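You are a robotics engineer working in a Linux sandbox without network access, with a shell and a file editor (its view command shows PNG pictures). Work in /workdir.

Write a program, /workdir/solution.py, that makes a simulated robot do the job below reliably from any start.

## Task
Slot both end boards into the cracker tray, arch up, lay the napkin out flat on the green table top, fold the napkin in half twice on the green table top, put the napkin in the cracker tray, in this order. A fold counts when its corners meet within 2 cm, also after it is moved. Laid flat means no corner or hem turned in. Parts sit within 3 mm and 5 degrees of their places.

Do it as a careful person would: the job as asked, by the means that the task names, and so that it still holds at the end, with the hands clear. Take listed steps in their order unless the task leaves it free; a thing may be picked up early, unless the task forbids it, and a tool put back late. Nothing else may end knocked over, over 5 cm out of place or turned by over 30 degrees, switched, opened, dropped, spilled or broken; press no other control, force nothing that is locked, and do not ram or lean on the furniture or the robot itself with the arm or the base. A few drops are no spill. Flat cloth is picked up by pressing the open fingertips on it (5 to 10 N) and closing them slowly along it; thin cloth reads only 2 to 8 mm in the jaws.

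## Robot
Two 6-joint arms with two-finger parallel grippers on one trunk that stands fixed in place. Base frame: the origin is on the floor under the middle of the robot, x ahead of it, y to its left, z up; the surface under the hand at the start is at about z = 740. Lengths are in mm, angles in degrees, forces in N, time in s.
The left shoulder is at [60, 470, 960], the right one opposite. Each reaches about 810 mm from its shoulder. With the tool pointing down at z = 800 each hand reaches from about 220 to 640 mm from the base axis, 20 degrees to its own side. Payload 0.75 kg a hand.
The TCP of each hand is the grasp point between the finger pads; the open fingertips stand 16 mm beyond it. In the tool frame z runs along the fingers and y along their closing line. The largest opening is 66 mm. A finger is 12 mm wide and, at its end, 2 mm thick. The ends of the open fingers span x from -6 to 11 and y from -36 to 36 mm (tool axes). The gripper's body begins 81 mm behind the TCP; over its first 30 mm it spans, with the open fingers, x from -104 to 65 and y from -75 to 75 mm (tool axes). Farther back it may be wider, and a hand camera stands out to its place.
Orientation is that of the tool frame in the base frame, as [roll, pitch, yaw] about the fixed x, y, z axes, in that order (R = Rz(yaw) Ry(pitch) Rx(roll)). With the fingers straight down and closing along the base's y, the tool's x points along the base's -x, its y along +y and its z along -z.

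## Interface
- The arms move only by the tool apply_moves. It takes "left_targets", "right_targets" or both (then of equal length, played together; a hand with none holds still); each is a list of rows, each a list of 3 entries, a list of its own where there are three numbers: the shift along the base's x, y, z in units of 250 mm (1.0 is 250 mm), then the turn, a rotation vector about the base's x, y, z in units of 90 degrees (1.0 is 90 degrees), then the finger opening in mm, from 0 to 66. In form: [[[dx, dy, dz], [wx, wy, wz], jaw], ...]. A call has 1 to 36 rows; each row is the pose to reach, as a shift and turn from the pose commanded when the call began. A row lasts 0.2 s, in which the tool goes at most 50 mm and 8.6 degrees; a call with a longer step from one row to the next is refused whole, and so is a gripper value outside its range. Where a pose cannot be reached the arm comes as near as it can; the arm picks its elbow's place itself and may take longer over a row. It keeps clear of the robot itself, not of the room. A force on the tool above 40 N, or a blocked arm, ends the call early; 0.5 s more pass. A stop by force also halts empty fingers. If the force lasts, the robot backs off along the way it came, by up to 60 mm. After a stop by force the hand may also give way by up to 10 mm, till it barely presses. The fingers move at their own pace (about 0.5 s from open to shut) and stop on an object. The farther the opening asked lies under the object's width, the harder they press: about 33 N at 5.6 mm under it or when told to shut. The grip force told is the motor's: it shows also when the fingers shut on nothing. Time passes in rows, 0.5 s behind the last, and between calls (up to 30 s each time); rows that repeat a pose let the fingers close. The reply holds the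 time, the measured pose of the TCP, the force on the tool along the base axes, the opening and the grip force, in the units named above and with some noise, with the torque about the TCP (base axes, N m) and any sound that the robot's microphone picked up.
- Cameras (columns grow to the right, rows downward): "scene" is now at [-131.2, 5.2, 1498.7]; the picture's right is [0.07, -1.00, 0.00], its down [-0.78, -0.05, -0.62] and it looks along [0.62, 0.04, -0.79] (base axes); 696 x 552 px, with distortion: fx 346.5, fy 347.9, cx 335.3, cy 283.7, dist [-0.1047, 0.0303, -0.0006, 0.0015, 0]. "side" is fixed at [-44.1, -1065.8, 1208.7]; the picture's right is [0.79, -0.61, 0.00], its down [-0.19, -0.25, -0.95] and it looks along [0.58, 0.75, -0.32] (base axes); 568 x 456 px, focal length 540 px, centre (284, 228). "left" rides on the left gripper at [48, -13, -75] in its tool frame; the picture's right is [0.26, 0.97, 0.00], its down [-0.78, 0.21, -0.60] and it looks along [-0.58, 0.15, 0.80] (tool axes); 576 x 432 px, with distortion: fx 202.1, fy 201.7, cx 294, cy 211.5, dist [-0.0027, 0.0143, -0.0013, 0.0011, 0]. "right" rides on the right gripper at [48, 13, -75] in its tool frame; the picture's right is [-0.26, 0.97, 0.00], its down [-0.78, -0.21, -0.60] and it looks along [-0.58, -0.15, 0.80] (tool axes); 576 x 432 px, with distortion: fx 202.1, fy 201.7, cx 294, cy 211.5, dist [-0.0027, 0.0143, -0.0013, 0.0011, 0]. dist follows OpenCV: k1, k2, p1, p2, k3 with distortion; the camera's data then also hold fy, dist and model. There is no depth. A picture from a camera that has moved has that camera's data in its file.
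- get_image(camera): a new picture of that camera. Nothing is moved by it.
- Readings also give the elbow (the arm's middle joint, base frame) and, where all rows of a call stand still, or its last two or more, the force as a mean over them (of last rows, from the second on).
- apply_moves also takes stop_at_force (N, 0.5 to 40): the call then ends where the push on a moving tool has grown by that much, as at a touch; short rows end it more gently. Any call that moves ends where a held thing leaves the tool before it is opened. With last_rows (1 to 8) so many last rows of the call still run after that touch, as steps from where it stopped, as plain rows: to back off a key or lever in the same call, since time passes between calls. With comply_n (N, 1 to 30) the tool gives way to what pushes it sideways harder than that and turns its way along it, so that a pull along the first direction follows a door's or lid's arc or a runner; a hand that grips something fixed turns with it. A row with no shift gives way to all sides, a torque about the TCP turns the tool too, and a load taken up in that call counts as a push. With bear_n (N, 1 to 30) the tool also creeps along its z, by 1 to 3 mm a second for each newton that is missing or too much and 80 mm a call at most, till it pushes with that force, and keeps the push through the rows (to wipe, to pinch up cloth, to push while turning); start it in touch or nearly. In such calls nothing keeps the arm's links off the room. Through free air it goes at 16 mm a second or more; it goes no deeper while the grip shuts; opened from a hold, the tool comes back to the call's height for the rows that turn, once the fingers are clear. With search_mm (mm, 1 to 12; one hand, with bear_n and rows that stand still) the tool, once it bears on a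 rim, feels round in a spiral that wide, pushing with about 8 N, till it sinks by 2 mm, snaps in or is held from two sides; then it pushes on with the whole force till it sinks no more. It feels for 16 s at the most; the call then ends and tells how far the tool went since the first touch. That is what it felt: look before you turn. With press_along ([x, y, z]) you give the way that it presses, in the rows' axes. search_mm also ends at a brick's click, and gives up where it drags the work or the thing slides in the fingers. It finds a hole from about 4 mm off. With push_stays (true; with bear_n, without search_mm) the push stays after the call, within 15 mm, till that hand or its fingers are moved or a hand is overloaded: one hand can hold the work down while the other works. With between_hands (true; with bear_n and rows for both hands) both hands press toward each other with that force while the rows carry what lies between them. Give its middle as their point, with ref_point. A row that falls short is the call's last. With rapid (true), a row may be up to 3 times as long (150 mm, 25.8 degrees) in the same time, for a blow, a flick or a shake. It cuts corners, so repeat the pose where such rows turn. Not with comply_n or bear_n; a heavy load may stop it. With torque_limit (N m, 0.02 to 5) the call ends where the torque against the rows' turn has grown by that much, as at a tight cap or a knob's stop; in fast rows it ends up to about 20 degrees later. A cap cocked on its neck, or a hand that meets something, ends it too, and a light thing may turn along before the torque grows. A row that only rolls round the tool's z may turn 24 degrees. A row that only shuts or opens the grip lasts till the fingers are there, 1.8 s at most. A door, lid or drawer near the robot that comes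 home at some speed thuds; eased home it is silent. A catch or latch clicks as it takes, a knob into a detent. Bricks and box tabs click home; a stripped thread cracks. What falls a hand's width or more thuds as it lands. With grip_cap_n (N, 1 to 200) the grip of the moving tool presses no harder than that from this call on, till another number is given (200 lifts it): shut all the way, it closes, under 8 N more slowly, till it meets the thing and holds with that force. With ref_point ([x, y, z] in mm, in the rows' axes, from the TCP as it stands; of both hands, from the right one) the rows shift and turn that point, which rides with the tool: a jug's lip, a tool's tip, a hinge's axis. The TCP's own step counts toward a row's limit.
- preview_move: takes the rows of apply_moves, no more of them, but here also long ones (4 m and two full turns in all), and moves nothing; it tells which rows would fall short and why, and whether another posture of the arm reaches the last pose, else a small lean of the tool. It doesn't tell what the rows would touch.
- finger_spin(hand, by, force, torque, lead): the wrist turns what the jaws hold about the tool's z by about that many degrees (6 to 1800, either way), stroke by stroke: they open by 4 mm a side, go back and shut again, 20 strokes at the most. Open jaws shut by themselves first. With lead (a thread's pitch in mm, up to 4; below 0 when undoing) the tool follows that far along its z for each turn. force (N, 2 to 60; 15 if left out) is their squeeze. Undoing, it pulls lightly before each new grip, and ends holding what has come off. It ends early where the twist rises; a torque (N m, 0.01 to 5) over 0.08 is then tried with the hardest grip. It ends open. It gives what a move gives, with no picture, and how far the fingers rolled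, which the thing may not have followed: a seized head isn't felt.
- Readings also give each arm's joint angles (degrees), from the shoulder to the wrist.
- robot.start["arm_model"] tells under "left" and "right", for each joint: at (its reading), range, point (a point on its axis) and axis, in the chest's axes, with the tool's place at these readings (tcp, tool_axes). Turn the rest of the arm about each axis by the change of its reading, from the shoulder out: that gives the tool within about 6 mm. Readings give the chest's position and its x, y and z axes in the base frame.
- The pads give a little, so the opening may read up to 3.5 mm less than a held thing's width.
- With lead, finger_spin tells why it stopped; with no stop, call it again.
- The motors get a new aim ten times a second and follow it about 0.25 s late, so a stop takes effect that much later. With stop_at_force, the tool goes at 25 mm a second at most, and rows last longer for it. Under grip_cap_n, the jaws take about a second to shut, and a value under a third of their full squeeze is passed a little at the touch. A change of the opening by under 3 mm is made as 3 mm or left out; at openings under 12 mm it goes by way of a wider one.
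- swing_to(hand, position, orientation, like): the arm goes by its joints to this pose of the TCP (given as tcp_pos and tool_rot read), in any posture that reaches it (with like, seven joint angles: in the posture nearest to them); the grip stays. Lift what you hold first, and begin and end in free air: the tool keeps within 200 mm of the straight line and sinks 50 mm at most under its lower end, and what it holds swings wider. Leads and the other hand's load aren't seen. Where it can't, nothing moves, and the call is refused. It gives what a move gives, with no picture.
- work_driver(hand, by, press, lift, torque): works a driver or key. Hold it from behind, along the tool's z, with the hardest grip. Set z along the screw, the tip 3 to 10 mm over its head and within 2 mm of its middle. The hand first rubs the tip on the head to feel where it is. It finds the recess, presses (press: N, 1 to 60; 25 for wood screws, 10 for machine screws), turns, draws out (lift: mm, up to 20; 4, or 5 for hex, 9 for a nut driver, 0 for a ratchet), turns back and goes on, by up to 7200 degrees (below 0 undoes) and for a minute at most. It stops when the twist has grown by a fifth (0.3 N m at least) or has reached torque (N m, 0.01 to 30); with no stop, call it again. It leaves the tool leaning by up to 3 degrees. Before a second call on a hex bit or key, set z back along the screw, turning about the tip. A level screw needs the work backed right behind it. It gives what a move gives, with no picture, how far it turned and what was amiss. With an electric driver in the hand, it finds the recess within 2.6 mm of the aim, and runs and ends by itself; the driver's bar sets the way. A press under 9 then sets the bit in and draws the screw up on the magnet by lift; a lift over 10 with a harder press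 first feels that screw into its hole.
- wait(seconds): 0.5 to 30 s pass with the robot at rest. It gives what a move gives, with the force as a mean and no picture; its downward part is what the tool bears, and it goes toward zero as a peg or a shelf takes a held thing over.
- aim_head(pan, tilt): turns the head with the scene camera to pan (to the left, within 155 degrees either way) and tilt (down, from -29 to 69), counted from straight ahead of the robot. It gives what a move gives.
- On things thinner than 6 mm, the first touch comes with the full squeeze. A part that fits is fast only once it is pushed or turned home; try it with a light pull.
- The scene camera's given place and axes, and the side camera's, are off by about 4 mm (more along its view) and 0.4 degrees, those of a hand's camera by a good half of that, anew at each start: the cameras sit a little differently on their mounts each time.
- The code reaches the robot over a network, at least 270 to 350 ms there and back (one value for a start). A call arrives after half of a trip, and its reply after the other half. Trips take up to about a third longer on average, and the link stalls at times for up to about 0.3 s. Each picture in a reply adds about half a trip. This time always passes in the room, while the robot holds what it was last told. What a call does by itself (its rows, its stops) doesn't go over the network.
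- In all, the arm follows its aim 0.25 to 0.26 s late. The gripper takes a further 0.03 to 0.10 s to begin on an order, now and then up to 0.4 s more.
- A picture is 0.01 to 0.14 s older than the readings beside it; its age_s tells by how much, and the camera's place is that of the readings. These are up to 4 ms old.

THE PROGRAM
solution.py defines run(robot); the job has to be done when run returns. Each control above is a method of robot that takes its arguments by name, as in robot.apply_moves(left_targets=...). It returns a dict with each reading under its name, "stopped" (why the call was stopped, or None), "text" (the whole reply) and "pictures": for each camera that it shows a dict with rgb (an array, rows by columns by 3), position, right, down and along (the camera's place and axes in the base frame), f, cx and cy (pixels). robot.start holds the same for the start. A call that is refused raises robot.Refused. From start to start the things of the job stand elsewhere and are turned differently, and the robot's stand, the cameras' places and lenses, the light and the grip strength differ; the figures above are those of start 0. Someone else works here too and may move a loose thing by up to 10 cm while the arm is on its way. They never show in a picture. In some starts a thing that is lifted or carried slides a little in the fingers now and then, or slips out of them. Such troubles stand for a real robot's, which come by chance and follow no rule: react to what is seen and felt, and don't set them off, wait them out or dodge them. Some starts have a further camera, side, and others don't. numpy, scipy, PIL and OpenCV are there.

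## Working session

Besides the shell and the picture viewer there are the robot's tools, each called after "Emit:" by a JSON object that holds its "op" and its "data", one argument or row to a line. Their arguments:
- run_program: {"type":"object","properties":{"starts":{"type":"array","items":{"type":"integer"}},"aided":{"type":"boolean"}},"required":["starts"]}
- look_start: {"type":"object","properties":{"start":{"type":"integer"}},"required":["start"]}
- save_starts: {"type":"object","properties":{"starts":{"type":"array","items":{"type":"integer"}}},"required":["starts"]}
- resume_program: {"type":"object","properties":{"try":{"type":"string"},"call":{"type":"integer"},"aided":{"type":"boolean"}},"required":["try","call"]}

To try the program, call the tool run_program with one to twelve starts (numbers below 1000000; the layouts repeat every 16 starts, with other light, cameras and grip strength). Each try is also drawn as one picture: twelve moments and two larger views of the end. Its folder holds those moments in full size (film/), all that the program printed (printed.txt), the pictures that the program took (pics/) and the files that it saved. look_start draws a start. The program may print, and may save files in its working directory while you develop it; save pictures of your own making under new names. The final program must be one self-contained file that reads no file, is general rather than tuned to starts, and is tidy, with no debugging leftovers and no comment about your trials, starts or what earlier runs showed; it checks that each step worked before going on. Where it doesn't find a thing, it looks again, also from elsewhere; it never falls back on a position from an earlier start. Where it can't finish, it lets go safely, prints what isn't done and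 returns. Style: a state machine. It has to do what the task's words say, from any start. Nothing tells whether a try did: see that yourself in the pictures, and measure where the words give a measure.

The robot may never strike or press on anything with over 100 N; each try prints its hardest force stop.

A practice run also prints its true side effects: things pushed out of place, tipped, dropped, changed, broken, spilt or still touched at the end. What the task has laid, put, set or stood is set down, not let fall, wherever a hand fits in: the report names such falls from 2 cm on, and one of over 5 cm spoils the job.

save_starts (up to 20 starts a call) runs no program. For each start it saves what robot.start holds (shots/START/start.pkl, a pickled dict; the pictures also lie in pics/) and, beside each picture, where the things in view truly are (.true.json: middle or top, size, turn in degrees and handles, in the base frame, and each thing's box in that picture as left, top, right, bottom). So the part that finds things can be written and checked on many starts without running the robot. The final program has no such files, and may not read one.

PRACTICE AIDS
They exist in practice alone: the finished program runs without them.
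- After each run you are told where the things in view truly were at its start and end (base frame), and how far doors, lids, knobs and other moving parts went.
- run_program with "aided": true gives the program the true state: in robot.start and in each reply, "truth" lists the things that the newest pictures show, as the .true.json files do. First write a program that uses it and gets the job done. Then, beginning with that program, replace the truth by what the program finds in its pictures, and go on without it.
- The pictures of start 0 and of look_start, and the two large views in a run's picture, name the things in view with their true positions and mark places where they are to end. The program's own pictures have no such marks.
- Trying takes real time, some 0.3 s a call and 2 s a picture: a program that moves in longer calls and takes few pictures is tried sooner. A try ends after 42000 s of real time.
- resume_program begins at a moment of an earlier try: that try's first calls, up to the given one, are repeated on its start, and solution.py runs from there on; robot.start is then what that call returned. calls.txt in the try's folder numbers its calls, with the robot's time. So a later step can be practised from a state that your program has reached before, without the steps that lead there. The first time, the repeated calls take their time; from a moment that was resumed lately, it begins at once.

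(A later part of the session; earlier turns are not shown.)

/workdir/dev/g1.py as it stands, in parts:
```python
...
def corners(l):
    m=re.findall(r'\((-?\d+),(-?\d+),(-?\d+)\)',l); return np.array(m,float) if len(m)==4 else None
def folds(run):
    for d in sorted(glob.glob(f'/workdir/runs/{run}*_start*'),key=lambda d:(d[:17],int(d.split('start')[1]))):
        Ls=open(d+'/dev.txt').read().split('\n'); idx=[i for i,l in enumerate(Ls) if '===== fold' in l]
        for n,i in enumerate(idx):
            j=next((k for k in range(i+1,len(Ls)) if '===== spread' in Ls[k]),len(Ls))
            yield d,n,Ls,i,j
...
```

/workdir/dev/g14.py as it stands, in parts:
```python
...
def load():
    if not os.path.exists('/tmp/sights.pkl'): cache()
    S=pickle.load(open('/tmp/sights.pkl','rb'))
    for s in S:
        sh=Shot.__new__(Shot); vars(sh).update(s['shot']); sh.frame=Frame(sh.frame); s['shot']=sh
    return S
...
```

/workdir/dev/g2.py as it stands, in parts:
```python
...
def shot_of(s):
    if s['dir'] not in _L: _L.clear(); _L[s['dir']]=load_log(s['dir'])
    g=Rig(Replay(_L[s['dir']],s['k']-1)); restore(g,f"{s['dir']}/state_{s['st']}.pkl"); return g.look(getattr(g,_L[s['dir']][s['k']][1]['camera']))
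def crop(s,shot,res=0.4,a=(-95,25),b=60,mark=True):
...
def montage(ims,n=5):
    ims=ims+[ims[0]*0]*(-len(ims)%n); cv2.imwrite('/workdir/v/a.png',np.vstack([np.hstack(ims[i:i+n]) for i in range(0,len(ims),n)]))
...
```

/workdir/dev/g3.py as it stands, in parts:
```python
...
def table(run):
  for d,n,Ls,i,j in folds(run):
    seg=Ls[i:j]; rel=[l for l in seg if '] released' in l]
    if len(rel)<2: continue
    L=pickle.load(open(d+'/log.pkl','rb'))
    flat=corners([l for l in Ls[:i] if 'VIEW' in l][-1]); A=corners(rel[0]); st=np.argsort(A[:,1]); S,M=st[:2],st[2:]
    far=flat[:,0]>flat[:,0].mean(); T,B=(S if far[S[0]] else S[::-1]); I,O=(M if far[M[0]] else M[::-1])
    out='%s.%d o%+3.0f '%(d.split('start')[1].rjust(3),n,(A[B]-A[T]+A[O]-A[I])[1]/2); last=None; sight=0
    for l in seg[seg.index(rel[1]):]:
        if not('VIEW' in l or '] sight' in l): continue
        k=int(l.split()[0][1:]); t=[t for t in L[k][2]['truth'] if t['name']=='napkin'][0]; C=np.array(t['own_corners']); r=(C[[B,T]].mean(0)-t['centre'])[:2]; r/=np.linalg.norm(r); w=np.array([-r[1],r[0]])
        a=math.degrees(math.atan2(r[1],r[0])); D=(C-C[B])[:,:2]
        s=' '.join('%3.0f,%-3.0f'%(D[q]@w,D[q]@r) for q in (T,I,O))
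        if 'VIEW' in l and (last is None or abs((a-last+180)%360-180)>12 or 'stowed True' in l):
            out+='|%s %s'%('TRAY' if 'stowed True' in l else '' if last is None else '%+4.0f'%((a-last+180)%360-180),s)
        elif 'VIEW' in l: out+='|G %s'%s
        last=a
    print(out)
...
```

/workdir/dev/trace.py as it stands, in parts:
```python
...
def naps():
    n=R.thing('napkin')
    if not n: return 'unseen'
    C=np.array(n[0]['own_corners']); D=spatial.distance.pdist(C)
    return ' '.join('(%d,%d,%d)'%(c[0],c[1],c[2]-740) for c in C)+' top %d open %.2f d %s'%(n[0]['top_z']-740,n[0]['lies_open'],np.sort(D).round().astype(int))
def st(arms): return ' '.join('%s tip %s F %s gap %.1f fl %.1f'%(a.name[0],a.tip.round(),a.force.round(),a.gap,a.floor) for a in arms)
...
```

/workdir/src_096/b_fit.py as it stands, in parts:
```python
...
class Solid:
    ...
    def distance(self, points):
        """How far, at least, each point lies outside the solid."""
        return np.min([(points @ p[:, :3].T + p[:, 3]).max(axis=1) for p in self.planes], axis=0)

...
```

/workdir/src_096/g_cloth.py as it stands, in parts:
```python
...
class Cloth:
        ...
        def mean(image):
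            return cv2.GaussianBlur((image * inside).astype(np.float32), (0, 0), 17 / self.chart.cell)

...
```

```bash
cd /workdir; cat src/g_cloth.py
```

```text
# ---------------------------------------------------------------- the napkin as the scene camera shows it

SIDE, CHECK_PERIOD = 340.0, 29.8
RIGHT_HEM, FAR_HEM, LEFT_HEM, NEAR_HEM = range(4)
FLAT_BLUNTNESS = (9.0, 7.0, 7.0, 9.0)


class Cloth:
    """The napkin's outline on the table, the four straight sides that fit it best, and the run of its checks."""

    def __init__(self, table):
        self.chart = table.chart
        self.outline = self.find_outline(table)
        mask = np.zeros(table.cloth.shape, np.uint8)
        mask = cv2.fillPoly(mask, [np.round(self.chart.cells(self.outline)[:, ::-1] * 16).astype(np.int32)], 1, shift=4) > 0
        self.points = self.chart.place(np.argwhere(mask))
        self.share = cv2.contourArea(self.outline[:, :2].astype(np.float32)) / SIDE ** 2
        self.middle = self.points.mean(axis=0)
        self.depth = self.chart.cell * (depth_in(mask) - np.where(mask, 1, 0))
        self.hull = np.sort(spatial.ConvexHull(self.outline[:, :2]).vertices)
        self.grain = self.find_grain(table.yellow, mask)
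        self.corners, self.ragged = self.fit_sides()
        sides = np.roll(self.corners, -1, axis=0) - self.corners
        self.lengths = np.linalg.norm(sides, axis=1)
        self.normals = np.array([unit(sides[k - 1] - sides[k - 3]) for k in range(4)])
        self.blunt = spatial.distance.cdist(self.corners, self.outline).min(axis=1)
        self.peaks = self.outline[(self.outline @ (self.corners - np.roll(self.corners, 2, axis=0)).T).argmax(axis=0)]
        self.skew = np.linalg.norm(self.corners[0] - self.corners[2]) - np.linalg.norm(self.corners[1] - self.corners[3])

    def find_outline(self, table):
        """Points round the cloth, counter-clockwise, where the picture's red falls off most steeply."""
        contour = max(cv2.findContours(table.cloth.astype(np.uint8), cv2.RETR_LIST, cv2.CHAIN_APPROX_NONE)[0], key=len)
        contour = contour[:, 0, ::-1].copy()
        rough = self.chart.place(contour if cv2.contourArea(contour, oriented=True) > 0 else contour[::-1])
        rough = ndimage.gaussian_filter1d(rough, 1.0, axis=0, mode="wrap")
        outward = np.cross(ndimage.gaussian_filter1d(rough, 2.0, axis=0, order=1, mode="wrap"), UP)
        outward /= np.linalg.norm(outward, axis=1, keepdims=True) + 1e-9
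        steps = np.arange(-8.0, 4.1)
        red = self.chart.value(table.red, (rough[:, None] + steps[:, None] * outward[:, None]).reshape(-1, 3))
        fall = np.maximum(-np.diff(red.reshape(len(rough), -1), axis=1), 0) ** 2 + 1e-5
        fall = ndimage.gaussian_filter1d(fall, 1.0, axis=0, mode="wrap")
        return rough + outward * (fall @ (steps[1:] - 0.5) / fall.sum(axis=1))[:, None]

    def find_grain(self, yellow, mask):
        """Per cell a complex number: its angle is four times the checks' bearing, its size (to 1) how plain they are."""
        window = ndimage.find_objects(mask.astype(np.uint8))[0]
        inside, x, y = grown(mask, -1)[window], self.chart.x[window], self.chart.y[window]

        def mean(image):
            return cv2.GaussianBlur((image * inside).astype(np.float32), (0, 0), 17 / self.chart.cell)

        weight = mean(1.0) + 1e-3
        signal, grain = yellow[window] - mean(yellow[window]) / weight, np.zeros(mask.shape, complex)
        for angle in range(0, 180, 10):
            phase = 2 * math.pi / CHECK_PERIOD * (x * heading(angle)[0] + y * heading(angle)[1])
            power = mean(signal * np.cos(phase)) ** 2 + mean(signal * np.sin(phase)) ** 2
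            grain[window] += power * np.exp(4j * math.radians(angle))
        grain[window] /= weight * mean(signal ** 2) + 1e-6
        return grain

    def fit_sides(self):
        """Corners (counter-clockwise from near right), and how far the outline strays from the side after each."""
        yaw = wrap(cv2.minAreaRect(self.outline[self.hull, :2].astype(np.float32))[2], 90)
        normals = np.array([heading(yaw - 90 + 90 * k) for k in range(4)])
        behind = (self.outline @ normals.T).max(axis=0) - self.outline @ normals.T
        lines, ragged = [], []
        for k, normal in enumerate(normals):
            along = np.cross(UP, normal)
            points = self.outline[behind.argmin(axis=1) == k]
            if len(points) < 8:
                points = self.outline[np.argsort(behind[:, k])[:8]]
            u, v = points @ along, points @ normal
            slope, level = 0.0, np.percentile(v, 70)
            for scale in (12, 6, 3, 2):
                slope, level = np.polyfit(u, v, 1, w=1 / (1 + ((v - slope * u - level) / scale) ** 2))
            slope = np.clip(slope, -0.6, 0.6)
            lines.append(np.r_[(normal - slope * along)[:2], level])
            ragged.append(np.percentile(np.abs(v - slope * u - level), 97))
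        lines = np.array(lines)
        corners = [np.linalg.solve(lines[[k - 1, k], :2], lines[[k - 1, k], 2]) for k in range(4)]
        return np.c_[corners, np.full(4, TABLE_Z)], np.array(ragged)

    @property
    def nearly_open(self):
        return self.share > 0.8 and self.lengths.min() > 260 and self.blunt.max() < 45

    @property
    def tuck(self):
        """How much of the napkin's length is missing at the near hem, on the worse side."""
        return max(SIDE + 6 - self.lengths[0] + self.blunt[0], SIDE + 6 - self.lengths[2] + self.blunt[3])

    def worst_hem(self, suspect):
        """The hem that seems most turned in. Missing length is put down to the hem on the suspect side, or else the near one."""
        bent, short = np.maximum(self.blunt - 4, 0), np.maximum(SIDE + 3 - self.lengths, 0)
        need = bent + np.roll(bent, -1) + np.maximum(self.ragged - 5, 0) + 0.5 * np.maximum(np.roll(short, 1), np.roll(short, -1))
        return np.argmax((need + 0.5) * np.where(self.normals @ suspect > 0.7, 1.6, 1) * [0.8, 0.7, 0.8, 1])

    @property
    def ears(self):
        """The corners of which just the tip is missing from the outline, as when a crease holds it upright."""
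        return [k for k in range(4) if 1 <= self.blunt[k] / FLAT_BLUNTNESS[k] < 2]

    def flaws(self, excused=()):
        """How far the napkin is from lying flat and square, leaving some corners aside; under 1 it does."""
        return max((SIDE + 6 - self.lengths.min()) / 10, max(np.delete(self.blunt / FLAT_BLUNTNESS, list(excused)), default=0),
                   self.ragged.max() / (12 + 2 * len(excused)), abs(self.skew) / 16, (1.03 - self.share) / 0.04)

    @property
    def folded(self):
        """Whether the outline is that of the napkin folded twice, with no layer standing far out."""
        return (np.abs(self.lengths - SIDE / 2 - 6).max() < 26 and self.ragged.max() < 23 and self.blunt.max() < 34
                and abs(self.skew) < 28)

    def corner_toward(self, direction):
        """The corner that points this way most nearly, and the direction in which it does."""
        k = np.argmax(self.corners @ direction)
        return self.corners[k], unit(self.corners[k] - self.corners[k - 2])

    def tips(self):
        """Indices of the outline's points at which its convex hull turns."""
        kept = self.hull
        while len(kept) > 3:
            before, here, after = (self.outline[np.roll(kept, step)] for step in (1, 0, -1))
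            areas = np.cross(here - before, after - here)[:, 2]
            if np.min(areas / np.linalg.norm(after - before, axis=1)) > 6:
                break
            kept = np.delete(kept, np.argmin(areas / np.linalg.norm(after - before, axis=1)))
        return kept

    def edges(self, leading):
        """(cost, start, end) of stretches of the outline, counter-clockwise; the more like a whole hem, the cheaper."""
        found = []
        for i, j in itertools.permutations(self.tips(), 2):
            a, b = self.outline[i], self.outline[j]
            length, along = np.linalg.norm(b - a), unit(b - a)
            outward = np.cross(along, UP)
            off = (np.roll(self.outline, -i, axis=0)[:(j - i) % len(self.outline) + 1] - a) @ outward
            if not 140 < length < 420 or off.max() > 50:
                continue
            strip = a + np.linspace(0.1, 0.9, 12)[:, None] * (b - a) - 16 * outward
            turned = (self.grain * np.exp(-4j * math.radians(bearing(along)))).real
            beyond = np.mean(np.abs((self.points[::7] - (a + b) / 2) @ along) > length / 2 + 10)
            found.append((abs(length - SIDE) / (20 if self.nearly_open else 45) + np.mean(np.maximum(off, -0.6 * off)) / 5 + 6 * beyond
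                          + 2.5 * (1 - min(self.chart.value(turned, strip).mean(), 1)) + 2 * max(outward @ leading, 0), a, b))
        return sorted(found, key=lambda edge: edge[0])

    def spot(self, target, along, gap, margin):
        """The point nearest the target at which both open fingertips stand this far inside the outline."""
        steps = np.arange(-90, 91, 2.0)
        points = (target + np.stack(np.meshgrid(steps, steps, [0.0]), axis=-1)).reshape(-1, 3)
        depth = [self.chart.value(self.depth, points + part * gap / 2 * heading(along)) for part in (-1, 0, 1)]
        points = points[np.min(depth, axis=0) >= margin]
        return points[np.linalg.norm(points - target, axis=1).argmin()] if len(points) else None


def find_hem(shot, point, outward):
    """(normal, distance from the origin) of the cloth's outermost edge near a point on its level; or None."""
    u, v = np.meshgrid(np.arange(-26, 27, 2.0), np.arange(-24, 24.1, 0.5), indexing="ij")
    along = np.cross(UP, outward)
    pixels = shot.pixels((point + u[..., None] * along + v[..., None] * outward).reshape(-1, 3)).reshape(*u.shape, 2)
    cloth = np.clip((shot.sample(shot.red, pixels) - 0.04) / 0.09, 0, 1)
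    seen = shot.clear(pixels) & (shot.sample(shot.light, pixels) > 0.2)
    step = ndimage.correlate1d(cloth, np.array([1, 1, 1, 0, -1, -1, -1]) / 3, axis=1)
    step = np.where(ndimage.minimum_filter1d(seen, 7, axis=1), step, 0)
    rows = np.flatnonzero(step.max(axis=1) > 0.45)
    if len(rows) < 8:
        return None
    u, v = u[rows, 0], v[0, step[rows].argmax(axis=1)]
    slope, level = 0.0, np.median(v)
    for scale in (4.0, 2.0, 1.5):
        slope, level = np.polyfit(u, v, 1, w=1 / (1 + ((v - slope * u - level) / scale) ** 2))
    normal = outward - np.clip(slope, -0.2, 0.2) * along
    return normal, normal @ point + level


def find_corner(shot, corner, outward):
    """Where the two hems meet in a close view of a corner that is expected here and points this way; or None."""
    normals = [rot_z(side) @ outward for side in (45, -45)]
    for _ in range(2):
        hems = [find_hem(shot, corner - 34 * other, normal) for normal, other in (normals, normals[::-1])]
        if None in hems:
            return None
        corner = np.r_[np.linalg.solve([normal[:2] for normal, _ in hems], [level for _, level in hems]), corner[2]]
    return corner


def find_tips(shot, corner, outward):
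    """The two outermost tips of the layers at a corner that is expected here and points this way, and the top one's; or None."""
    ahead, aside = np.meshgrid(np.arange(-60, 40, 0.5), np.arange(-55, 55.1, 0.5), indexing="ij")
    points = corner + ahead[..., None] * outward + aside[..., None] * np.cross(UP, outward)
    pixels = shot.pixels(points.reshape(-1, 3)).reshape(*ahead.shape, 2)
    red, yellow, light = (shot.sample(image, pixels) for image in (shot.red, shot.yellow, shot.light))
    wood = cv2.GaussianBlur((red - np.interp(yellow, *GINGHAM_COLOURS)).astype(np.float32), (0, 0), 1.5) > 0.055
    parts = patches(grown(grown((red > 0.085) & ~wood & (light > 0.2) & shot.clear(pixels), -3), 3))
    cloth = max(parts, key=lambda part: np.sum(part & (yellow > 0.3)), default=None)
    if cloth is None or np.sum(cloth & (yellow > 0.3)) < 400:
        return None
    tips = [points[cloth][np.argmax((ahead + slant * aside)[cloth])] for slant in (-0.65, 0.65)]
    top = find_top_tip(shot, np.mean(tips, axis=0), outward)
    return np.array(tips if top is None else tips + [top])


def find_top_tip(shot, corner, outward):
    """The tip of the top layer at a corner: as far out as its checks follow each other in order, with no hem between; or None."""
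    u, v = np.meshgrid(np.arange(-90, 20, 1.0), np.arange(-90, 20, 1.0), indexing="ij")
    points = corner + u[..., None] * (rot_z(45) @ outward) + v[..., None] * (rot_z(-45) @ outward)
    pixels = shot.pixels(points.reshape(-1, 3)).reshape(*u.shape, 2)
    red, yellow, light = (shot.sample(image, pixels) for image in (shot.red, shot.yellow, shot.light * np.exp(shot.red)))
    cloth = grown((red > 0.085) & shot.clear(pixels), -5)
    shade = np.interp(yellow - np.median(yellow[:60, :60]), [-0.15, 0, 0.45], [-1, 0, 1]).astype(np.float32)
    step, crossings = np.clip(np.arange(-7, 8, dtype=np.float32) / 1.5, -1, 1), []
    for kind in itertools.product((-1, 1), (-1, 1)):
        match = np.pad(cv2.matchTemplate(shade, kind[0] * step[:, None] + kind[1] * step, cv2.TM_CCOEFF_NORMED), 7)
        crossings += [(*cell, *kind) for cell in np.argwhere((match > 0.89) & (match == ndimage.maximum_filter(match, 9)) & cloth)]
    if len(crossings) < 8:
        return None
    cells, kinds = np.hsplit(np.array(crossings), 2)
    unlike = kinds[:, None] != kinds
    linked = (np.abs(np.abs(cells[:, None] - cells) - CHECK_PERIOD / 2 * unlike).max(axis=2) < 4.5) & (unlike.sum(axis=2) == 1)
    for a, b in np.argwhere(linked):
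        way = light[tuple(np.linspace(cells[a], cells[b], 15).round().astype(int).T)]
        linked[a, b] = way.min() > 0.92 * way[[0, -1]].min()
    layers = csgraph.connected_components(linked)[1]
    top = cells[layers == np.bincount(layers, 200.0 - cells.sum(axis=1)).argmax()]
    return points[tuple(top[top.sum(axis=1).argmax()])] + outward * 13.5
```

```bash
cd /workdir/dev; python3 g2.py 096; cat > h4.py <<'E'
from g2 import *
S=pickle.load(open('sights_096.pkl','rb'))
for s in S: print(s['name'],s['state'],s['seen'],int(s['true']),end=' | ')
ims=[]
for s in S:
    if s['name'].startswith('129') or (s['name'].startswith('120.0') and s['state']=='tidy'):
        sh=shot_of(s); ims.append(crop(s,sh,res=0.33,a=(-90,30)))
montage(ims,4)
E
python3 h4.py
```

```text
47
4
120.0@224 gather 3 7 | 120.0@279 gather 2 9 | 120.0@304 tidy 47 8 | 120.0@320 tidy 39 7 | 120.0@330 tidy 38 11 | 120.0@341 tidy 28 8 | 120.0@352 tidy 28 9 | 120.0@362 tidy 39 14 | 120.1@499 gather 4 13 | 120.1@545 gather 3 13 | 120.1@570 tidy 47 13 | 120.1@581 tidy 29 11 | 120.1@592 tidy 3 12 | 121.0@210 gather 3 10 | 121.0@256 gather 3 9 | 121.0@280 tidy 4 14 | 122.1@367 gather 3 16 | 122.1@413 gather 3 14 | 122.1@437 tidy 12 11 | 123.0@189 gather 13 17 | 123.0@235 gather 12 13 | 123.0@260 tidy 7 11 | 124.0@187 gather 9 11 | 124.0@233 gather 14 12 | 124.0@258 tidy 15 12 | 126.0@231 gather 4 14 | 126.0@286 gather 4 15 | 126.0@311 tidy 68 12 | 126.0@321 tidy 57 13 | 126.0@331 tidy 41 12 | 126.0@341 tidy 36 10 | 126.0@351 tidy 4 15 | 127.1@454 gather 14 6 | 127.1@500 gather 8 6 | 127.1@531 tidy 6 9 | 128.0@216 gather 10 10 | 128.0@262 gather 12 10 | 128.0@287 tidy 13 15 | 129.0@310 gather 2 31 | 129.0@365 gather 2 32 | 129.0@407 tidy 6 41 | 130.0@357 gather 12 9 | 130.0@403 gather 10 9 | 130.0@433 tidy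 9 10 | 131.0@191 gather 3 7 | 131.0@237 gather 10 8 | 131.0@266 tidy 7 5 | 
```

View /workdir/v/a.png

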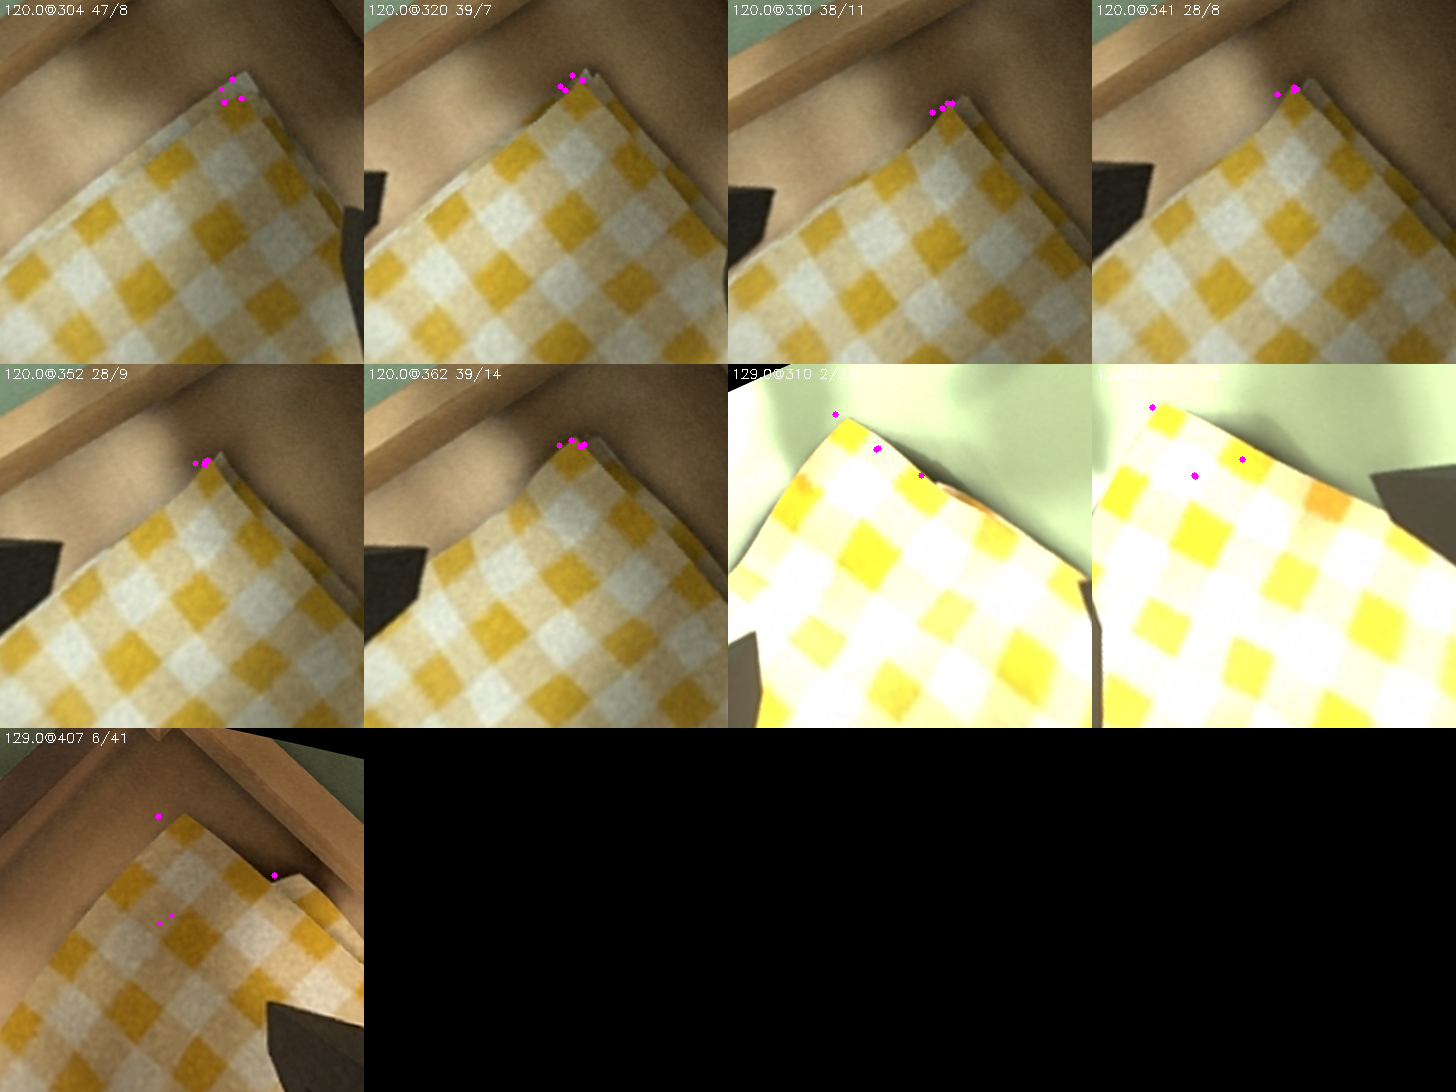

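```bash
cd /workdir/dev; grep -A2 "=====  *spread\|===== check_fold\|===== turn_bias\|===== fold" ../runs/096_start129/dev.txt | grep -v "^--" | cut -c1-230 | sed -n 7,62p; cat g11.py; python3 g3.py 096
```

```text
[100 t206 r257] ===== spread
[102 t212 r262] VIEW (584,263,1) (304,237,5) (404,1,1) (623,10,3) top 35 open 0.70 d [219 256 256 281 318 392] stowed False near 302.0
[102 t212 r262]    cloth [[325, -21], [658, -23], [615, 264], [305, 236]] len [333. 290. 311. 258.] blunt [36.  1. 19.  9.] rag [29. 14. 25. 36.] area 0.72 skew -31 flaws 8.8
[108 t231 r288] ===== spread
[110 t238 r292] VIEW (467,333,1) (283,132,-2) (464,-8,1) (631,68,1) top 39 open 0.59 d [183 229 273 312 341 354] stowed False near 302.0
[110 t238 r292]    cloth [[474, -52], [662, 83], [477, 339], [293, 124]] len [232. 316. 283. 252.] blunt [20.  3.  9.  2.] rag [31.  4. 13. 28.] area 0.61 skew 21 flaws 11.4
[141 t326 r441] ===== spread
[143 t332 r446] VIEW (284,310,-1) (286,-30,0) (630,-27,1) (606,298,1) top 7 open 1.00 d [322 326 340 344 458 483] stowed False near 300.0
[143 t332 r446]    cloth [[294, -33], [639, -31], [631, 316], [285, 313]] len [345. 347. 347. 346.] blunt [ 2.  4. 16.  8.] rag [2. 5. 5. 3.] area 1.03 skew -8 flaws 2.2
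[149 t354 r480] ===== spread
[151 t361 r484] VIEW (302,-9,1) (634,-3,1) (645,250,1) (335,308,1) top 19 open 0.86 d [253 315 319 332 430 431] stowed False near 302.0
[151 t361 r484]    cloth [[304, -14], [642, -6], [643, 263], [302, 329]] len [338. 270. 348. 343.] blunt [ 6.  2. 10. 32.] rag [ 3. 26. 12. 20.] area 0.89 skew -38 flaws 7.6
[173 t418 r551] ===== spread
[175 t424 r555] VIEW (306,-34,1) (647,-8,1) (633,319,1) (289,310,-3) top 17 open 0.99 d [327 342 344 344 479 481] stowed False near 300.0
[175 t424 r555]    cloth [[306, -41], [654, -12], [641, 318], [291, 311]] len [349. 331. 351. 353.] blunt [8. 2. 2. 7.] rag [ 5. 10.  2.  5.] area 1.03 skew 5 flaws 1.5
[181 t446 r586] ===== spread
[183 t453 r591] VIEW (322,334,1) (337,0,1) (670,101,1) (637,335,1) top 19 open 0.81 d [236 315 334 348 419 450] stowed False near 302.0
[183 t453 r591]    cloth [[331, -8], [674, 90], [645, 330], [312, 335]] len [357. 241. 334. 343.] blunt [15.  7.  3. 19.] rag [ 4. 35. 19. 14.] area 0.84 skew 24 flaws 10.5
[205 t511 r655] ===== spread
[207 t517 r660] VIEW (291,307,1) (303,-34,1) (649,-11,1) (633,318,1) top 15 open 0.98 d [329 341 342 347 479 482] stowed False near 302.0
[207 t517 r660]    cloth [[310, -39], [652, -17], [642, 321], [296, 310]] len [342. 338. 346. 349.] blunt [4. 3. 5. 5.] rag [3. 7. 3. 4.] area 1.02 skew 7 flaws 0.8
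[207 t517 r661] ===== turn_bias
[207 t517 r671] stroke l [571. 189.] yaw 108 lean 9 askew by [-128.   56.] r [389. 101.] yaw -174 lean 45 askew by [139. -30.]
[211 t538 r683]   bear 4 l tip [569.6 187.8 750.8] tilt 6.2 gap 12.2 r tip [388.7 101.6 746.1] tilt 29.4 gap 11.8 9 341 342 347 479 482]
[213 t545 r699] ===== spread
[215 t552 r704] VIEW (316,0,1) (633,-8,1) (663,241,1) (332,340,1) top 20 open 0.86 d [251 317 340 345 422 460] stowed False near 302.0
[215 t552 r704]    cloth [[307, 0], [639, -10], [667, 264], [331, 347]] len [332. 275. 346. 347.] blunt [16.  1. 18. 14.] rag [23. 24. 12. 12.] area 0.88 skew -26 flaws 7.1
[231 t593 r749] ===== spread
[232 t593 r751] VIEW (299,-16,1) (638,-18,1) (644,326,4) (309,322,1) top 8 open 0.98 d [335 338 339 344 473 486] stowed False near 302.0
[232 t593 r751]    cloth [[303, -25], [645, -26], [653, 320], [316, 322]] len [342. 346. 337. 347.] blunt [8. 7. 3. 3.] rag [5. 8. 5. 4.] area 1.01 skew 12 flaws 1.0
[232 t593 r752] ===== turn_bias
[232 t593 r757] stroke l [466. 229.] yaw -166 lean 18 askew by [102. -60.] r [497.  70.] yaw -69 lean 36 askew by [-98.  79.]
[236 t611 r768]   bear 4 l tip [465.6 227.3 750.5] tilt -18.2 gap 12.2 r tip [498.2  72.3 745.9] tilt -25.0 gap 12.0 4 338 339 344 473 485]
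[238 t618 r785] ===== spread
[240 t624 r790] VIEW (323,340,1) (354,4,1) (654,58,1) (603,329,1) top 25 open 0.77 d [276 280 305 337 409 435] stowed False near 302.0
[240 t624 r790]    cloth [[342, 7], [662, 59], [621, 318], [301, 342]] len [324. 262. 321. 337.] blunt [16.  1.  3. 30.] rag [24. 37. 27. 19.] area 0.80 skew -42 flaws 8.4
[262 t681 r855] ===== spread
[264 t687 r860] VIEW (301,319,1) (306,-14,1) (648,-14,1) (640,327,1) top 9 open 0.98 d [333 339 341 342 477 481] stowed False near 302.0
[264 t687 r860]    cloth [[315, -18], [651, -19], [651, 330], [307, 322]] len [335. 349. 345. 340.] blunt [2. 2. 6. 6.] rag [2. 8. 3. 6.] area 1.01 skew -1 flaws 1.1
[264 t687 r861] ===== fold
[264 t687 r861] lay end [360. 194.] line 90 travel [-1.  0.] run 225
[264 t687 r861] take l [479. 308.] yaw -89 lean 5 r [483.  -0.] yaw 91 lean 15
[279 t741 r1013] ===== check_fold
[281 t745 r1017] VIEW (519,34,2) (502,32,1) (504,33,1) (488,32,12) top 31 open 0.26 d [ 2 15 17 18 19 33] stowed False near 302.0
[281 t745 r1017]    cloth [[337, 9], [528, 26], [518, 196], [334, 175]] len [192. 170. 185. 165.] blunt [15.  7.  0.  3.] rag [14. 11.  2. 10.] area 0.27 skew 16 flaws 19.0
[288 t763 r1063] ===== check_fold
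[290 t769 r1068] VIEW (360,21,1) (361,40,1) (361,39,2) (358,51,9) top 24 open 0.27 d [ 1 14 14 18 19 31] stowed False near 302.0
[290 t769 r1068]    cloth [[367, 14], [546, 30], [530, 202], [359, 211]] len [180. 172. 172. 197.] blunt [ 5.  3.  1. 16.] rag [ 3.  8. 13.  5.] area 0.28 skew -12 flaws 18.8
[297 t786 r1106] ===== check_fold
[299 t792 r1112] VIEW (365,208,1) (384,207,1) (383,208,2) (396,209,9) top 25 open 0.27 d [ 2 15 15 18 19 32] stowed False near 302.0
[299 t792 r1112]    cloth [[369, 51], [547, 29], [559, 210], [372, 209]] len [180. 182. 186. 158.] blunt [ 5.  5. 11.  4.] rag [2. 8. 6. 9.] area 0.27 skew -3 flaws 19.1
[306 t806 r1142] ===== check_fold
[308 t813 r1147] VIEW (417,243,1) (433,234,1) (432,234,2) (445,231,9) top 25 open 0.27 d [ 1 15 15 18 18 31] stowed False near 302.0
[308 t813 r1147]    cloth [[354, 106], [501, 7], [596, 165], [425, 244]] len [177. 185. 189. 156.] blunt [5. 4. 8. 4.] rag [ 5. 12.  6. 18.] area 0.27 skew 0 flaws 19.1
[310 t820 r1151] ===== check_fold
[312 t827 r1156] VIEW (417,243,1) (433,234,1) (432,234,2) (445,231,9) top 25 open 0.27 d [ 1 15 15 18 18 31] stowed False near 302.0
# parity of the material corner at near right against the flat skew
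from g1 import *
rows=[]
for run in ('065','067','094','095'):
  for d,n,Ls,i,j in folds(run):
    flat=corners([l for l in Ls[:i] if 'VIEW' in l][-1])
    if flat is None: continue
    F=flat[:,:2]-flat[:,:2].mean(0); nr=np.argmax(F@[-1,-1]); fl=np.argmax(F@[1,1]); fr=np.argmax(F@[1,-1]); nl=np.argmax(F@[-1,1])
    sk=np.linalg.norm(F[nr]-F[fl])-np.linalg.norm(F[fr]-F[nl])
    st=[l.split('===== ')[1] for l in Ls[:i] if '=====' in l and 'spread' not in l][-4:]
    rows.append((nr,fr,fl,nl,round(sk),round(np.linalg.norm(F[nr]-F[fl])),round(np.linalg.norm(F[fr]-F[nl])),d[-12:],' '.join(s[:5] for s in st)))
for r in sorted(rows): print(*r)
120.0 o +4 |   0,6    -1,-2    9,2  | -80  -1,6    -1,-2    7,3  | -76  -1,6    -3,-2    3,1  | -59  -1,6    -3,-1    3,1  |G  -1,6    -3,-1    3,1  |G  -1,5    -3,-2    4,0  |G  -1,5    -4,-3    2,-1 | -17  -0,5    -4,-3   -5,-2 |G  -0,5    -4,-3   -5,-2 |TRAY  -3,4    -7,-2   -2,-4 
120.1 o +3 |  -0,6     2,-9   16,-3 | -63  -1,6    -1,-7    7,-1 | -79  -2,6    -0,-7    7,-1 | -86  -2,6    -2,-7    5,-2 |G  -2,6    -2,-7    5,-2 |G  -3,6    -2,-7    7,-3 |G  -2,6    -1,-7   -0,-4 |G  -2,6    -1,-7   -0,-4 |TRAY  -4,3   -10,-8   -9,-9 
121.0 o +0 |   2,5    -4,-0    6,-1 | -81   3,5    -4,-1    5,-1 | -89   2,6    -5,-0   -0,-2 | -49   1,5    -6,-2   -1,-3 |G   1,5    -6,-2   -1,-3 |G   2,5    -6,-0    6,-2 |G   1,5    -6,-1    0,-4 |G   1,5    -6,-1    0,-4 |TRAY  -3,3   -13,-6   -8,-10
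122.0 o+10 | -22,-3   51,-14  52,-6 
122.1 o +2 |   2,3    20,-8   20,-1 | -72   2,2    17,-7    7,-3 | -79   2,3    16,-6    7,-3 | -63   2,3    15,-7    6,-2 | -24   1,2    15,-7    6,-3 |G   1,2    15,-7    6,-3 |G   2,3    16,-6    8,-1 |G   1,2    13,-7    6,-2 |G   1,2    13,-7    6,-2 |TRAY  -2,1     7,-6    5,-3 
123.0 o +8 |  -4,8    -9,3    -3,10 | -69  -4,7   -11,4   -10,7  | -80  -5,7   -11,4   -11,8  | -73  -6,8   -13,4   -16,5  |G  -6,8   -13,4   -16,5  |G  -5,7   -13,3   -11,4  |G  -4,7   -13,3   -10,4  |G  -4,7   -13,3   -10,4  |TRAY  -2,3   -11,-3   -6,-2 
124.0 o -1 |   6,4    -4,7    11,6  | -57   6,4    -5,6     5,7  | -77   5,4    -6,7     3,8  | -79   5,3    -6,7     1,8  |G   5,3    -6,7     1,8  |G   5,3    -6,5     1,7  |G   3,3    -9,5    -6,7  |G   3,3    -9,5    -6,7  |TRAY   1,2   -11,4    -8,3  
126.0 o+10 |  -5,7     0,-5   11,3  | -70  -5,6    -3,-5    6,1  | -96  -6,6    -5,-5    4,1  | -35  -6,6    -6,-4    1,0  |G  -6,6    -6,-4    1,0  |G  -6,6    -6,-5    5,-0 | -31  -6,7    -6,-5    4,0  |G  -7,7    -6,-5    1,-0 |G  -7,7    -6,-5    1,-0 |TRAY  -8,5    -8,-2   -2,-1 
127.0 o+28 |  -9,32   41,9     1,10 | -70  -7,32   41,9    -7,8  
127.1 o -2 |   2,-1    6,-6   13,1  | -72   2,-0    4,-5    4,-1 | -80   2,-1    3,-6    4,-1 | -88   2,-1    2,-6    3,-1 |G   2,-1    2,-6    3,-1 |G   2,-1    3,-6    8,-1 |G   2,-1    1,-5    5,-1 |G   2,-1    1,-5    5,-1 |TRAY  -1,-1   -6,-7   -2,-7 
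128.0 o +1 |   4,4    -5,2     8,5  |-114   4,3    -6,2     3,5  | -75   4,3    -7,3     2,6  | -37   3,3    -7,2     1,6  |G   3,3    -7,2     1,6  |G   4,3    -6,2    10,3  |G   3,3    -6,3     4,3  |G   3,3    -6,3     4,3  |TRAY  -1,0   -13,-5    3,-7 
129.0 o -2 |   2,1    -9,-11  12,12 | -94   1,1   -10,-6   12,14 | -96   0,1   -10,-6   14,13 | -26   1,0   -11,-6   13,13 |G   1,0   -11,-6   13,13 | +16   0,0   -12,-5   12,14 | -31   0,0   -13,-5   12,15 |G   0,0   -16,3     8,25 |G   0,0   -16,3     8,25 |G   0,1   -16,4     9,27 |G   0,1   -16,3     9,26 |TRAY  -4,2   -37,15   -2,35 
130.0 o +2 |  -1,2    -6,-1    4,1  |-103  -1,2    -7,-2   -2,1  | -98  -2,1    -8,-2   -3,-0 | -30  -1,1    -7,-2   -1,-1 |G  -1,1    -7,-2   -1,-1 |G  -2,1    -8,-2    6,0  |G  -2,2    -8,-1   -0,-1 |G  -2,2    -8,-1   -0,-1 |TRAY   3,-0   -3,-5    6,-8 
131.0 o +2 |  -1,4    -4,-1    4,3  | -82  -3,3    -4,-2    3,2  | -61  -3,3    -5,-1    3,3  | -72  -2,4    -5,-1    2,2  |G  -2,4    -5,-1    2,2  |G  -2,3    -8,-1    4,-1 |G  -2,4    -6,3     2,3  |G  -2,4    -6,3     2,3  |TRAY  -3,0    -5,2    -1,1  
```

```bash
cd /workdir/dev; cat g1.py g3.py; cat > h5.py <<'E'
from g1 import *
import ast
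rows=[]
for run in ('094','095','096'):
  for d,n,Ls,i,j in folds(run):
    rel=[k for k in range(i,j) if 'released' in Ls[k]]
    if len(rel)<2: continue
    V=[k for k in range(rel[1],j) if 'VIEW' in Ls[k]]
    if not V or 'cloth' not in Ls[V[0]+1]: continue
    C=corners(Ls[V[0]]); l=Ls[V[0]+1]
    if C is None: continue
    Q=np.array(ast.literal_eval(l[l.index('[['):l.index(']]')+2]),float)
    F=corners([l for l in Ls[:i] if 'VIEW' in l][-1]); G=F[:,:2]-F[:,:2].mean(0)
    # far right = ?
    idx=[np.argmax(G@v) for v in ([-1,-1],[1,-1],[1,1],[-1,1])]
    P=C[idx]; P=P-P[0]*[1,1,0]
    rows.append((np.linalg.norm(Q[1]-Q[3]),'%s.%d'%(d.split('start')[1],n),l[l.index('len'):l.index('area')],' '.join('%d,%d,%d'%tuple(p) for p in P[1:]),int(spatial.distance.pdist(C).max())))
for r in sorted(rows): print('%.0f'%r[0],*r[1:])
E
python3 h5.py
```

```text
# per fold: stage table. usage g1.py 094
import re,sys,glob,numpy as np
from scipy import spatial
def corners(l):
    m=re.findall(r'\((-?\d+),(-?\d+),(-?\d+)\)',l); return np.array(m,float) if len(m)==4 else None
def folds(run):
    for d in sorted(glob.glob(f'/workdir/runs/{run}*_start*'),key=lambda d:(d[:17],int(d.split('start')[1]))):
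        Ls=open(d+'/dev.txt').read().split('\n'); idx=[i for i,l in enumerate(Ls) if '===== fold' in l]
        for n,i in enumerate(idx):
            j=next((k for k in range(i+1,len(Ls)) if '===== spread' in Ls[k]),len(Ls))
            yield d,n,Ls,i,j
if __name__=='__main__':
  for d,n,Ls,i,j in folds(sys.argv[1]):
    seg=Ls[i:j]; rel=[l for l in seg if '] released' in l]
    if len(rel)<2: continue
    mx=lambda C:spatial.distance.pdist(C).max()
    flat=corners([l for l in Ls[:i] if 'VIEW' in l][-1]); A,B=corners(rel[0]),corners(rel[1])
    st=np.argsort(A[:,1]); S,M=st[:2],st[2:]   # static, moving
    # top layer after fold 1 = the near or far hem? far hem lands first (bottom)
    far=flat[:,0]>flat[:,0].mean(); sb,stp=(S if far[S[0]] else S[::-1]); mb,mt=(M if far[M[0]] else M[::-1])
    f=lambda v:'(%3d,%3d,%2d)'%tuple(v)
    out='%s.%d c%s f1 S %s M %s | swing rel. to static bottom: T%s in%s out%s =%2.0f |'%(d.split('start')[1].rjust(3),n,seg[0].split()[0][1:].ljust(3),f(A[stp]-A[sb]),f(A[mt]-A[mb]),f(B[stp]-B[sb]),f(B[mt]-B[sb]),f(B[mb]-B[sb]),mx(B))
    for l in seg:
        C=corners(l)
        if C is None: continue
        if 'twisted' in l: out+=' a%.0f'%mx(C)
        if '] sight' in l: out+=' [%s]%.0f'%(re.search(r'spread (\d+)',l).group(1),mx(C))
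        if '] released' in l and l not in rel[:2]: out+=' TRAY%.0f'%mx(C)
    print(out)
# offsets of layers in the napkin's own frame (lateral ccw, radial) at each stage, relative to the bottom layer
from g1 import *
import pickle,math
def table(run):
  for d,n,Ls,i,j in folds(run):
    seg=Ls[i:j]; rel=[l for l in seg if '] released' in l]
    if len(rel)<2: continue
    L=pickle.load(open(d+'/log.pkl','rb'))
    flat=corners([l for l in Ls[:i] if 'VIEW' in l][-1]); A=corners(rel[0]); st=np.argsort(A[:,1]); S,M=st[:2],st[2:]
    far=flat[:,0]>flat[:,0].mean(); T,B=(S if far[S[0]] else S[::-1]); I,O=(M if far[M[0]] else M[::-1])
    out='%s.%d o%+3.0f '%(d.split('start')[1].rjust(3),n,(A[B]-A[T]+A[O]-A[I])[1]/2); last=None; sight=0
    for l in seg[seg.index(rel[1]):]:
        if not('VIEW' in l or '] sight' in l): continue
        k=int(l.split()[0][1:]); t=[t for t in L[k][2]['truth'] if t['name']=='napkin'][0]; C=np.array(t['own_corners']); r=(C[[B,T]].mean(0)-t['centre'])[:2]; r/=np.linalg.norm(r); w=np.array([-r[1],r[0]])
        a=math.degrees(math.atan2(r[1],r[0])); D=(C-C[B])[:,:2]
        s=' '.join('%3.0f,%-3.0f'%(D[q]@w,D[q]@r) for q in (T,I,O))
        if 'VIEW' in l and (last is None or abs((a-last+180)%360-180)>12 or 'stowed True' in l):
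            out+='|%s %s'%('TRAY' if 'stowed True' in l else '' if last is None else '%+4.0f'%((a-last+180)%360-180),s)
        elif 'VIEW' in l: out+='|G %s'%s
        last=a
    print(out)
if __name__=='__main__': table(sys.argv[1])
239 102.2 len [176. 179. 184. 166.] blunt [4. 3. 6. 1.] rag [3. 7. 2. 3.]  1,2,1 -4,-4,7 -9,41,5 45
242 127.1 len [175. 174. 176. 170.] blunt [5. 8. 5. 3.] rag [ 4.  5.  2. 10.]  1,2,4 0,9,4 10,9,6 13
242 96.1 len [177. 175. 171. 168.] blunt [9. 8. 1. 1.] rag [3. 7. 1. 6.]  1,2,2 -6,-4,2 6,19,3 25
243 107.1 len [173. 177. 183. 168.] blunt [4. 5. 3. 2.] rag [ 7. 10.  1.  3.]  1,1,2 -1,-3,2 -24,64,4 70
243 120.1 len [179. 175. 181. 165.] blunt [2. 5. 7. 2.] rag [3. 5. 2. 5.]  4,-5,2 -4,8,3 10,13,5 19
243 120.0 len [180. 173. 173. 170.] blunt [3. 5. 2. 1.] rag [1. 4. 1. 2.]  4,-4,2 -2,1,3 8,5,2 10
243 130.0 len [177. 175. 174. 172.] blunt [4. 4. 3. 4.] rag [2. 4. 1. 3.]  1,-2,5 -5,-3,7 4,2,8 10
243 104.0 len [177. 176. 174. 170.] blunt [3. 4. 0. 1.] rag [ 3. 11.  1.  2.]  3,1,3 -2,-4,4 6,13,4 18
243 111.0 len [170. 174. 181. 170.] blunt [3. 3. 1. 7.] rag [4. 3. 1. 5.]  5,-3,2 2,2,3 8,21,3 24
244 123.0 len [178. 176. 177. 172.] blunt [8. 4. 1. 6.] rag [6. 6. 1. 4.]  3,-9,2 -4,-9,2 5,-9,2 10
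244 105.1 len [185. 172. 170. 175.] blunt [11. 11.  3.  7.] rag [8. 6. 5. 5.]  4,-4,3 -26,61,2 10,9,2 71
245 129.0 len [192. 170. 185. 165.] blunt [15.  7.  0.  3.] rag [14. 11.  2. 10.]  2,1,1 -14,0,12 17,2,2 32
245 121.0 len [177. 173. 176. 173.] blunt [5. 6. 3. 8.] rag [2. 2. 3. 3.]  5,-2,2 -3,-3,3 4,5,5 10
245 96.0 len [178. 176. 173. 171.] blunt [3. 6. 2. 3.] rag [2. 4. 2. 1.]  7,-4,2 -4,-4,3 10,11,8 21
245 98.1 len [169. 177. 184. 168.] blunt [3. 7. 2. 2.] rag [ 8.  5.  1. 10.]  5,2,1 -4,-7,3 9,23,3 32
245 99.1 len [177. 179. 184. 170.] blunt [5. 5. 3. 2.] rag [3. 6. 1. 3.]  1,1,7 -6,-6,7 8,19,4 28
245 106.1 len [182. 174. 174. 171.] blunt [5. 7. 1. 3.] rag [4. 9. 1. 3.]  7,1,1 10,4,1 12,25,10 29
245 131.0 len [178. 174. 178. 170.] blunt [3. 5. 3. 6.] rag [2. 3. 1. 3.]  2,-4,2 -3,-2,3 5,1,3 8
246 124.0 len [184. 176. 173. 172.] blunt [11. 11.  1.  6.] rag [10. 12.  3.  6.]  7,1,1 2,-8,1 12,4,5 16
246 128.0 len [181. 176. 175. 171.] blunt [7. 8. 1. 6.] rag [5. 8. 2. 5.]  5,0,1 -2,-5,2 9,2,3 13
246 98.0 len [173. 178. 175. 169.] blunt [4. 9. 1. 1.] rag [ 5. 10.  1.  4.]  3,3,2 -6,-6,1 2,17,5 24
247 102.1 len [171. 181. 185. 173.] blunt [7. 7. 4. 2.] rag [8. 9. 2. 3.]  3,6,1 -3,-8,5 11,29,3 39
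247 109.0 len [178. 171. 171. 175.] blunt [9. 5. 0. 7.] rag [ 6. 15.  3.  3.]  7,3,2 -5,-11,1 7,-7,3 18
247 103.0 len [185. 178. 182. 169.] blunt [ 2. 12.  4.  0.] rag [5. 5. 1. 2.]  2,-7,1 0,3,3 19,11,3 24
247 101.1 len [182. 174. 177. 171.] blunt [5. 5. 5. 7.] rag [4. 3. 5. 4.]  5,-6,1 -1,1,7 12,6,17 21
248 100.1 len [174. 177. 178. 170.] blunt [3. 4. 1. 2.] rag [5. 8. 1. 2.]  -1,6,12 -7,-5,14 0,18,16 24
248 110.0 len [174. 182. 180. 169.] blunt [5. 9. 2. 3.] rag [6. 7. 1. 7.]  1,6,1 -8,-8,1 6,18,4 29
248 112.0 len [177. 180. 171. 171.] blunt [3. 7. 1. 2.] rag [ 4. 11.  2.  3.]  3,3,1 -2,-7,3 8,16,3 25
248 103.1 len [182. 172. 178. 171.] blunt [4. 7. 3. 6.] rag [3. 3. 2. 3.]  -2,-2,1 -5,0,2 8,2,7 14
249 117.0 len [178. 177. 173. 168.] blunt [ 4. 10.  0.  2.] rag [ 4. 11.  1.  4.]  1,3,1 -4,-5,3 10,19,5 27
249 99.0 len [181. 180. 172. 171.] blunt [11. 14.  0.  6.] rag [11. 20.  2.  8.]  6,12,2 2,14,3 14,36,4 38
249 122.1 len [181. 176. 184. 169.] blunt [ 2. 11.  7.  5.] rag [5. 5. 3. 4.]  4,-1,1 9,19,2 14,14,3 21
250 106.0 len [178. 181. 176. 170.] blunt [6. 9. 1. 4.] rag [ 8. 12.  1.  5.]  4,3,2 1,-1,3 13,29,3 32
250 116.0 len [176. 181. 176. 169.] blunt [8. 9. 0. 2.] rag [ 7. 11.  1.  6.]  7,4,2 5,2,3 15,25,3 29
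250 126.0 len [180. 181. 181. 169.] blunt [ 2. 10.  4.  4.] rag [5. 4. 1. 3.]  1,-9,2 -3,4,2 10,5,10 18
250 114.0 len [166. 176. 175. 171.] blunt [ 2. 10.  0.  3.] rag [ 7. 12.  1.  5.]  4,7,4 -6,67,3 11,33,8 67
250 104.1 len [187. 172. 176. 169.] blunt [ 3. 12.  1.  2.] rag [5. 9. 2. 1.]  6,1,1 -4,5,2 12,18,12 24
251 115.0 len [184. 177. 174. 172.] blunt [ 6. 13.  1.  2.] rag [11. 17.  2.  3.]  7,1,3 15,17,1 21,32,4 38
251 119.0 len [173. 186. 174. 169.] blunt [ 2. 10.  1.  3.] rag [11. 13.  1.  3.]  3,0,5 -12,-13,6 -6,20,19 35
252 101.0 len [160. 179. 185. 171.] blunt [1. 9. 3. 5.] rag [9. 6. 1. 9.]  11,7,1 1,-6,3 14,20,7 29
252 127.0 len [180. 199. 189. 167.] blunt [ 9. 12. 10.  3.] rag [11. 10.  9.  9.]  14,-30,1 37,20,1 7,-7,2 55
252 108.0 len [186. 175. 178. 170.] blunt [ 3. 11.  1.  9.] rag [1. 6. 2. 5.]  9,-5,2 1,-5,3 18,9,4 22
252 118.0 len [181. 179. 176. 171.] blunt [ 3. 12.  0.  2.] rag [7. 9. 1. 5.]  2,2,1 -3,-4,2 10,27,1 33
252 100.0 len [178. 184. 174. 169.] blunt [ 5. 16.  1.  3.] rag [ 9. 15.  1.  5.]  2,2,2 -9,-11,2 7,15,4 30
253 107.0 len [176. 184. 180. 169.] blunt [ 3. 15.  1.  4.] rag [11.  9.  1.  4.]  1,6,3 -8,-10,1 8,17,3 31
255 105.0 len [178. 187. 174. 176.] blunt [17. 19.  0. 10.] rag [14. 12.  2. 12.]  4,7,2 -7,-19,1 12,8,2 33
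255 102.0 len [188. 176. 181. 173.] blunt [ 4. 17.  5.  9.] rag [ 6. 10.  5.  5.]  -2,-12,1 5,6,2 17,5,2 25
268 122.0 len [219. 184. 180. 170.] blunt [15. 36.  3.  2.] rag [25. 24.  8. 18.]  -21,-8,1 38,37,1 42,31,1 74
```

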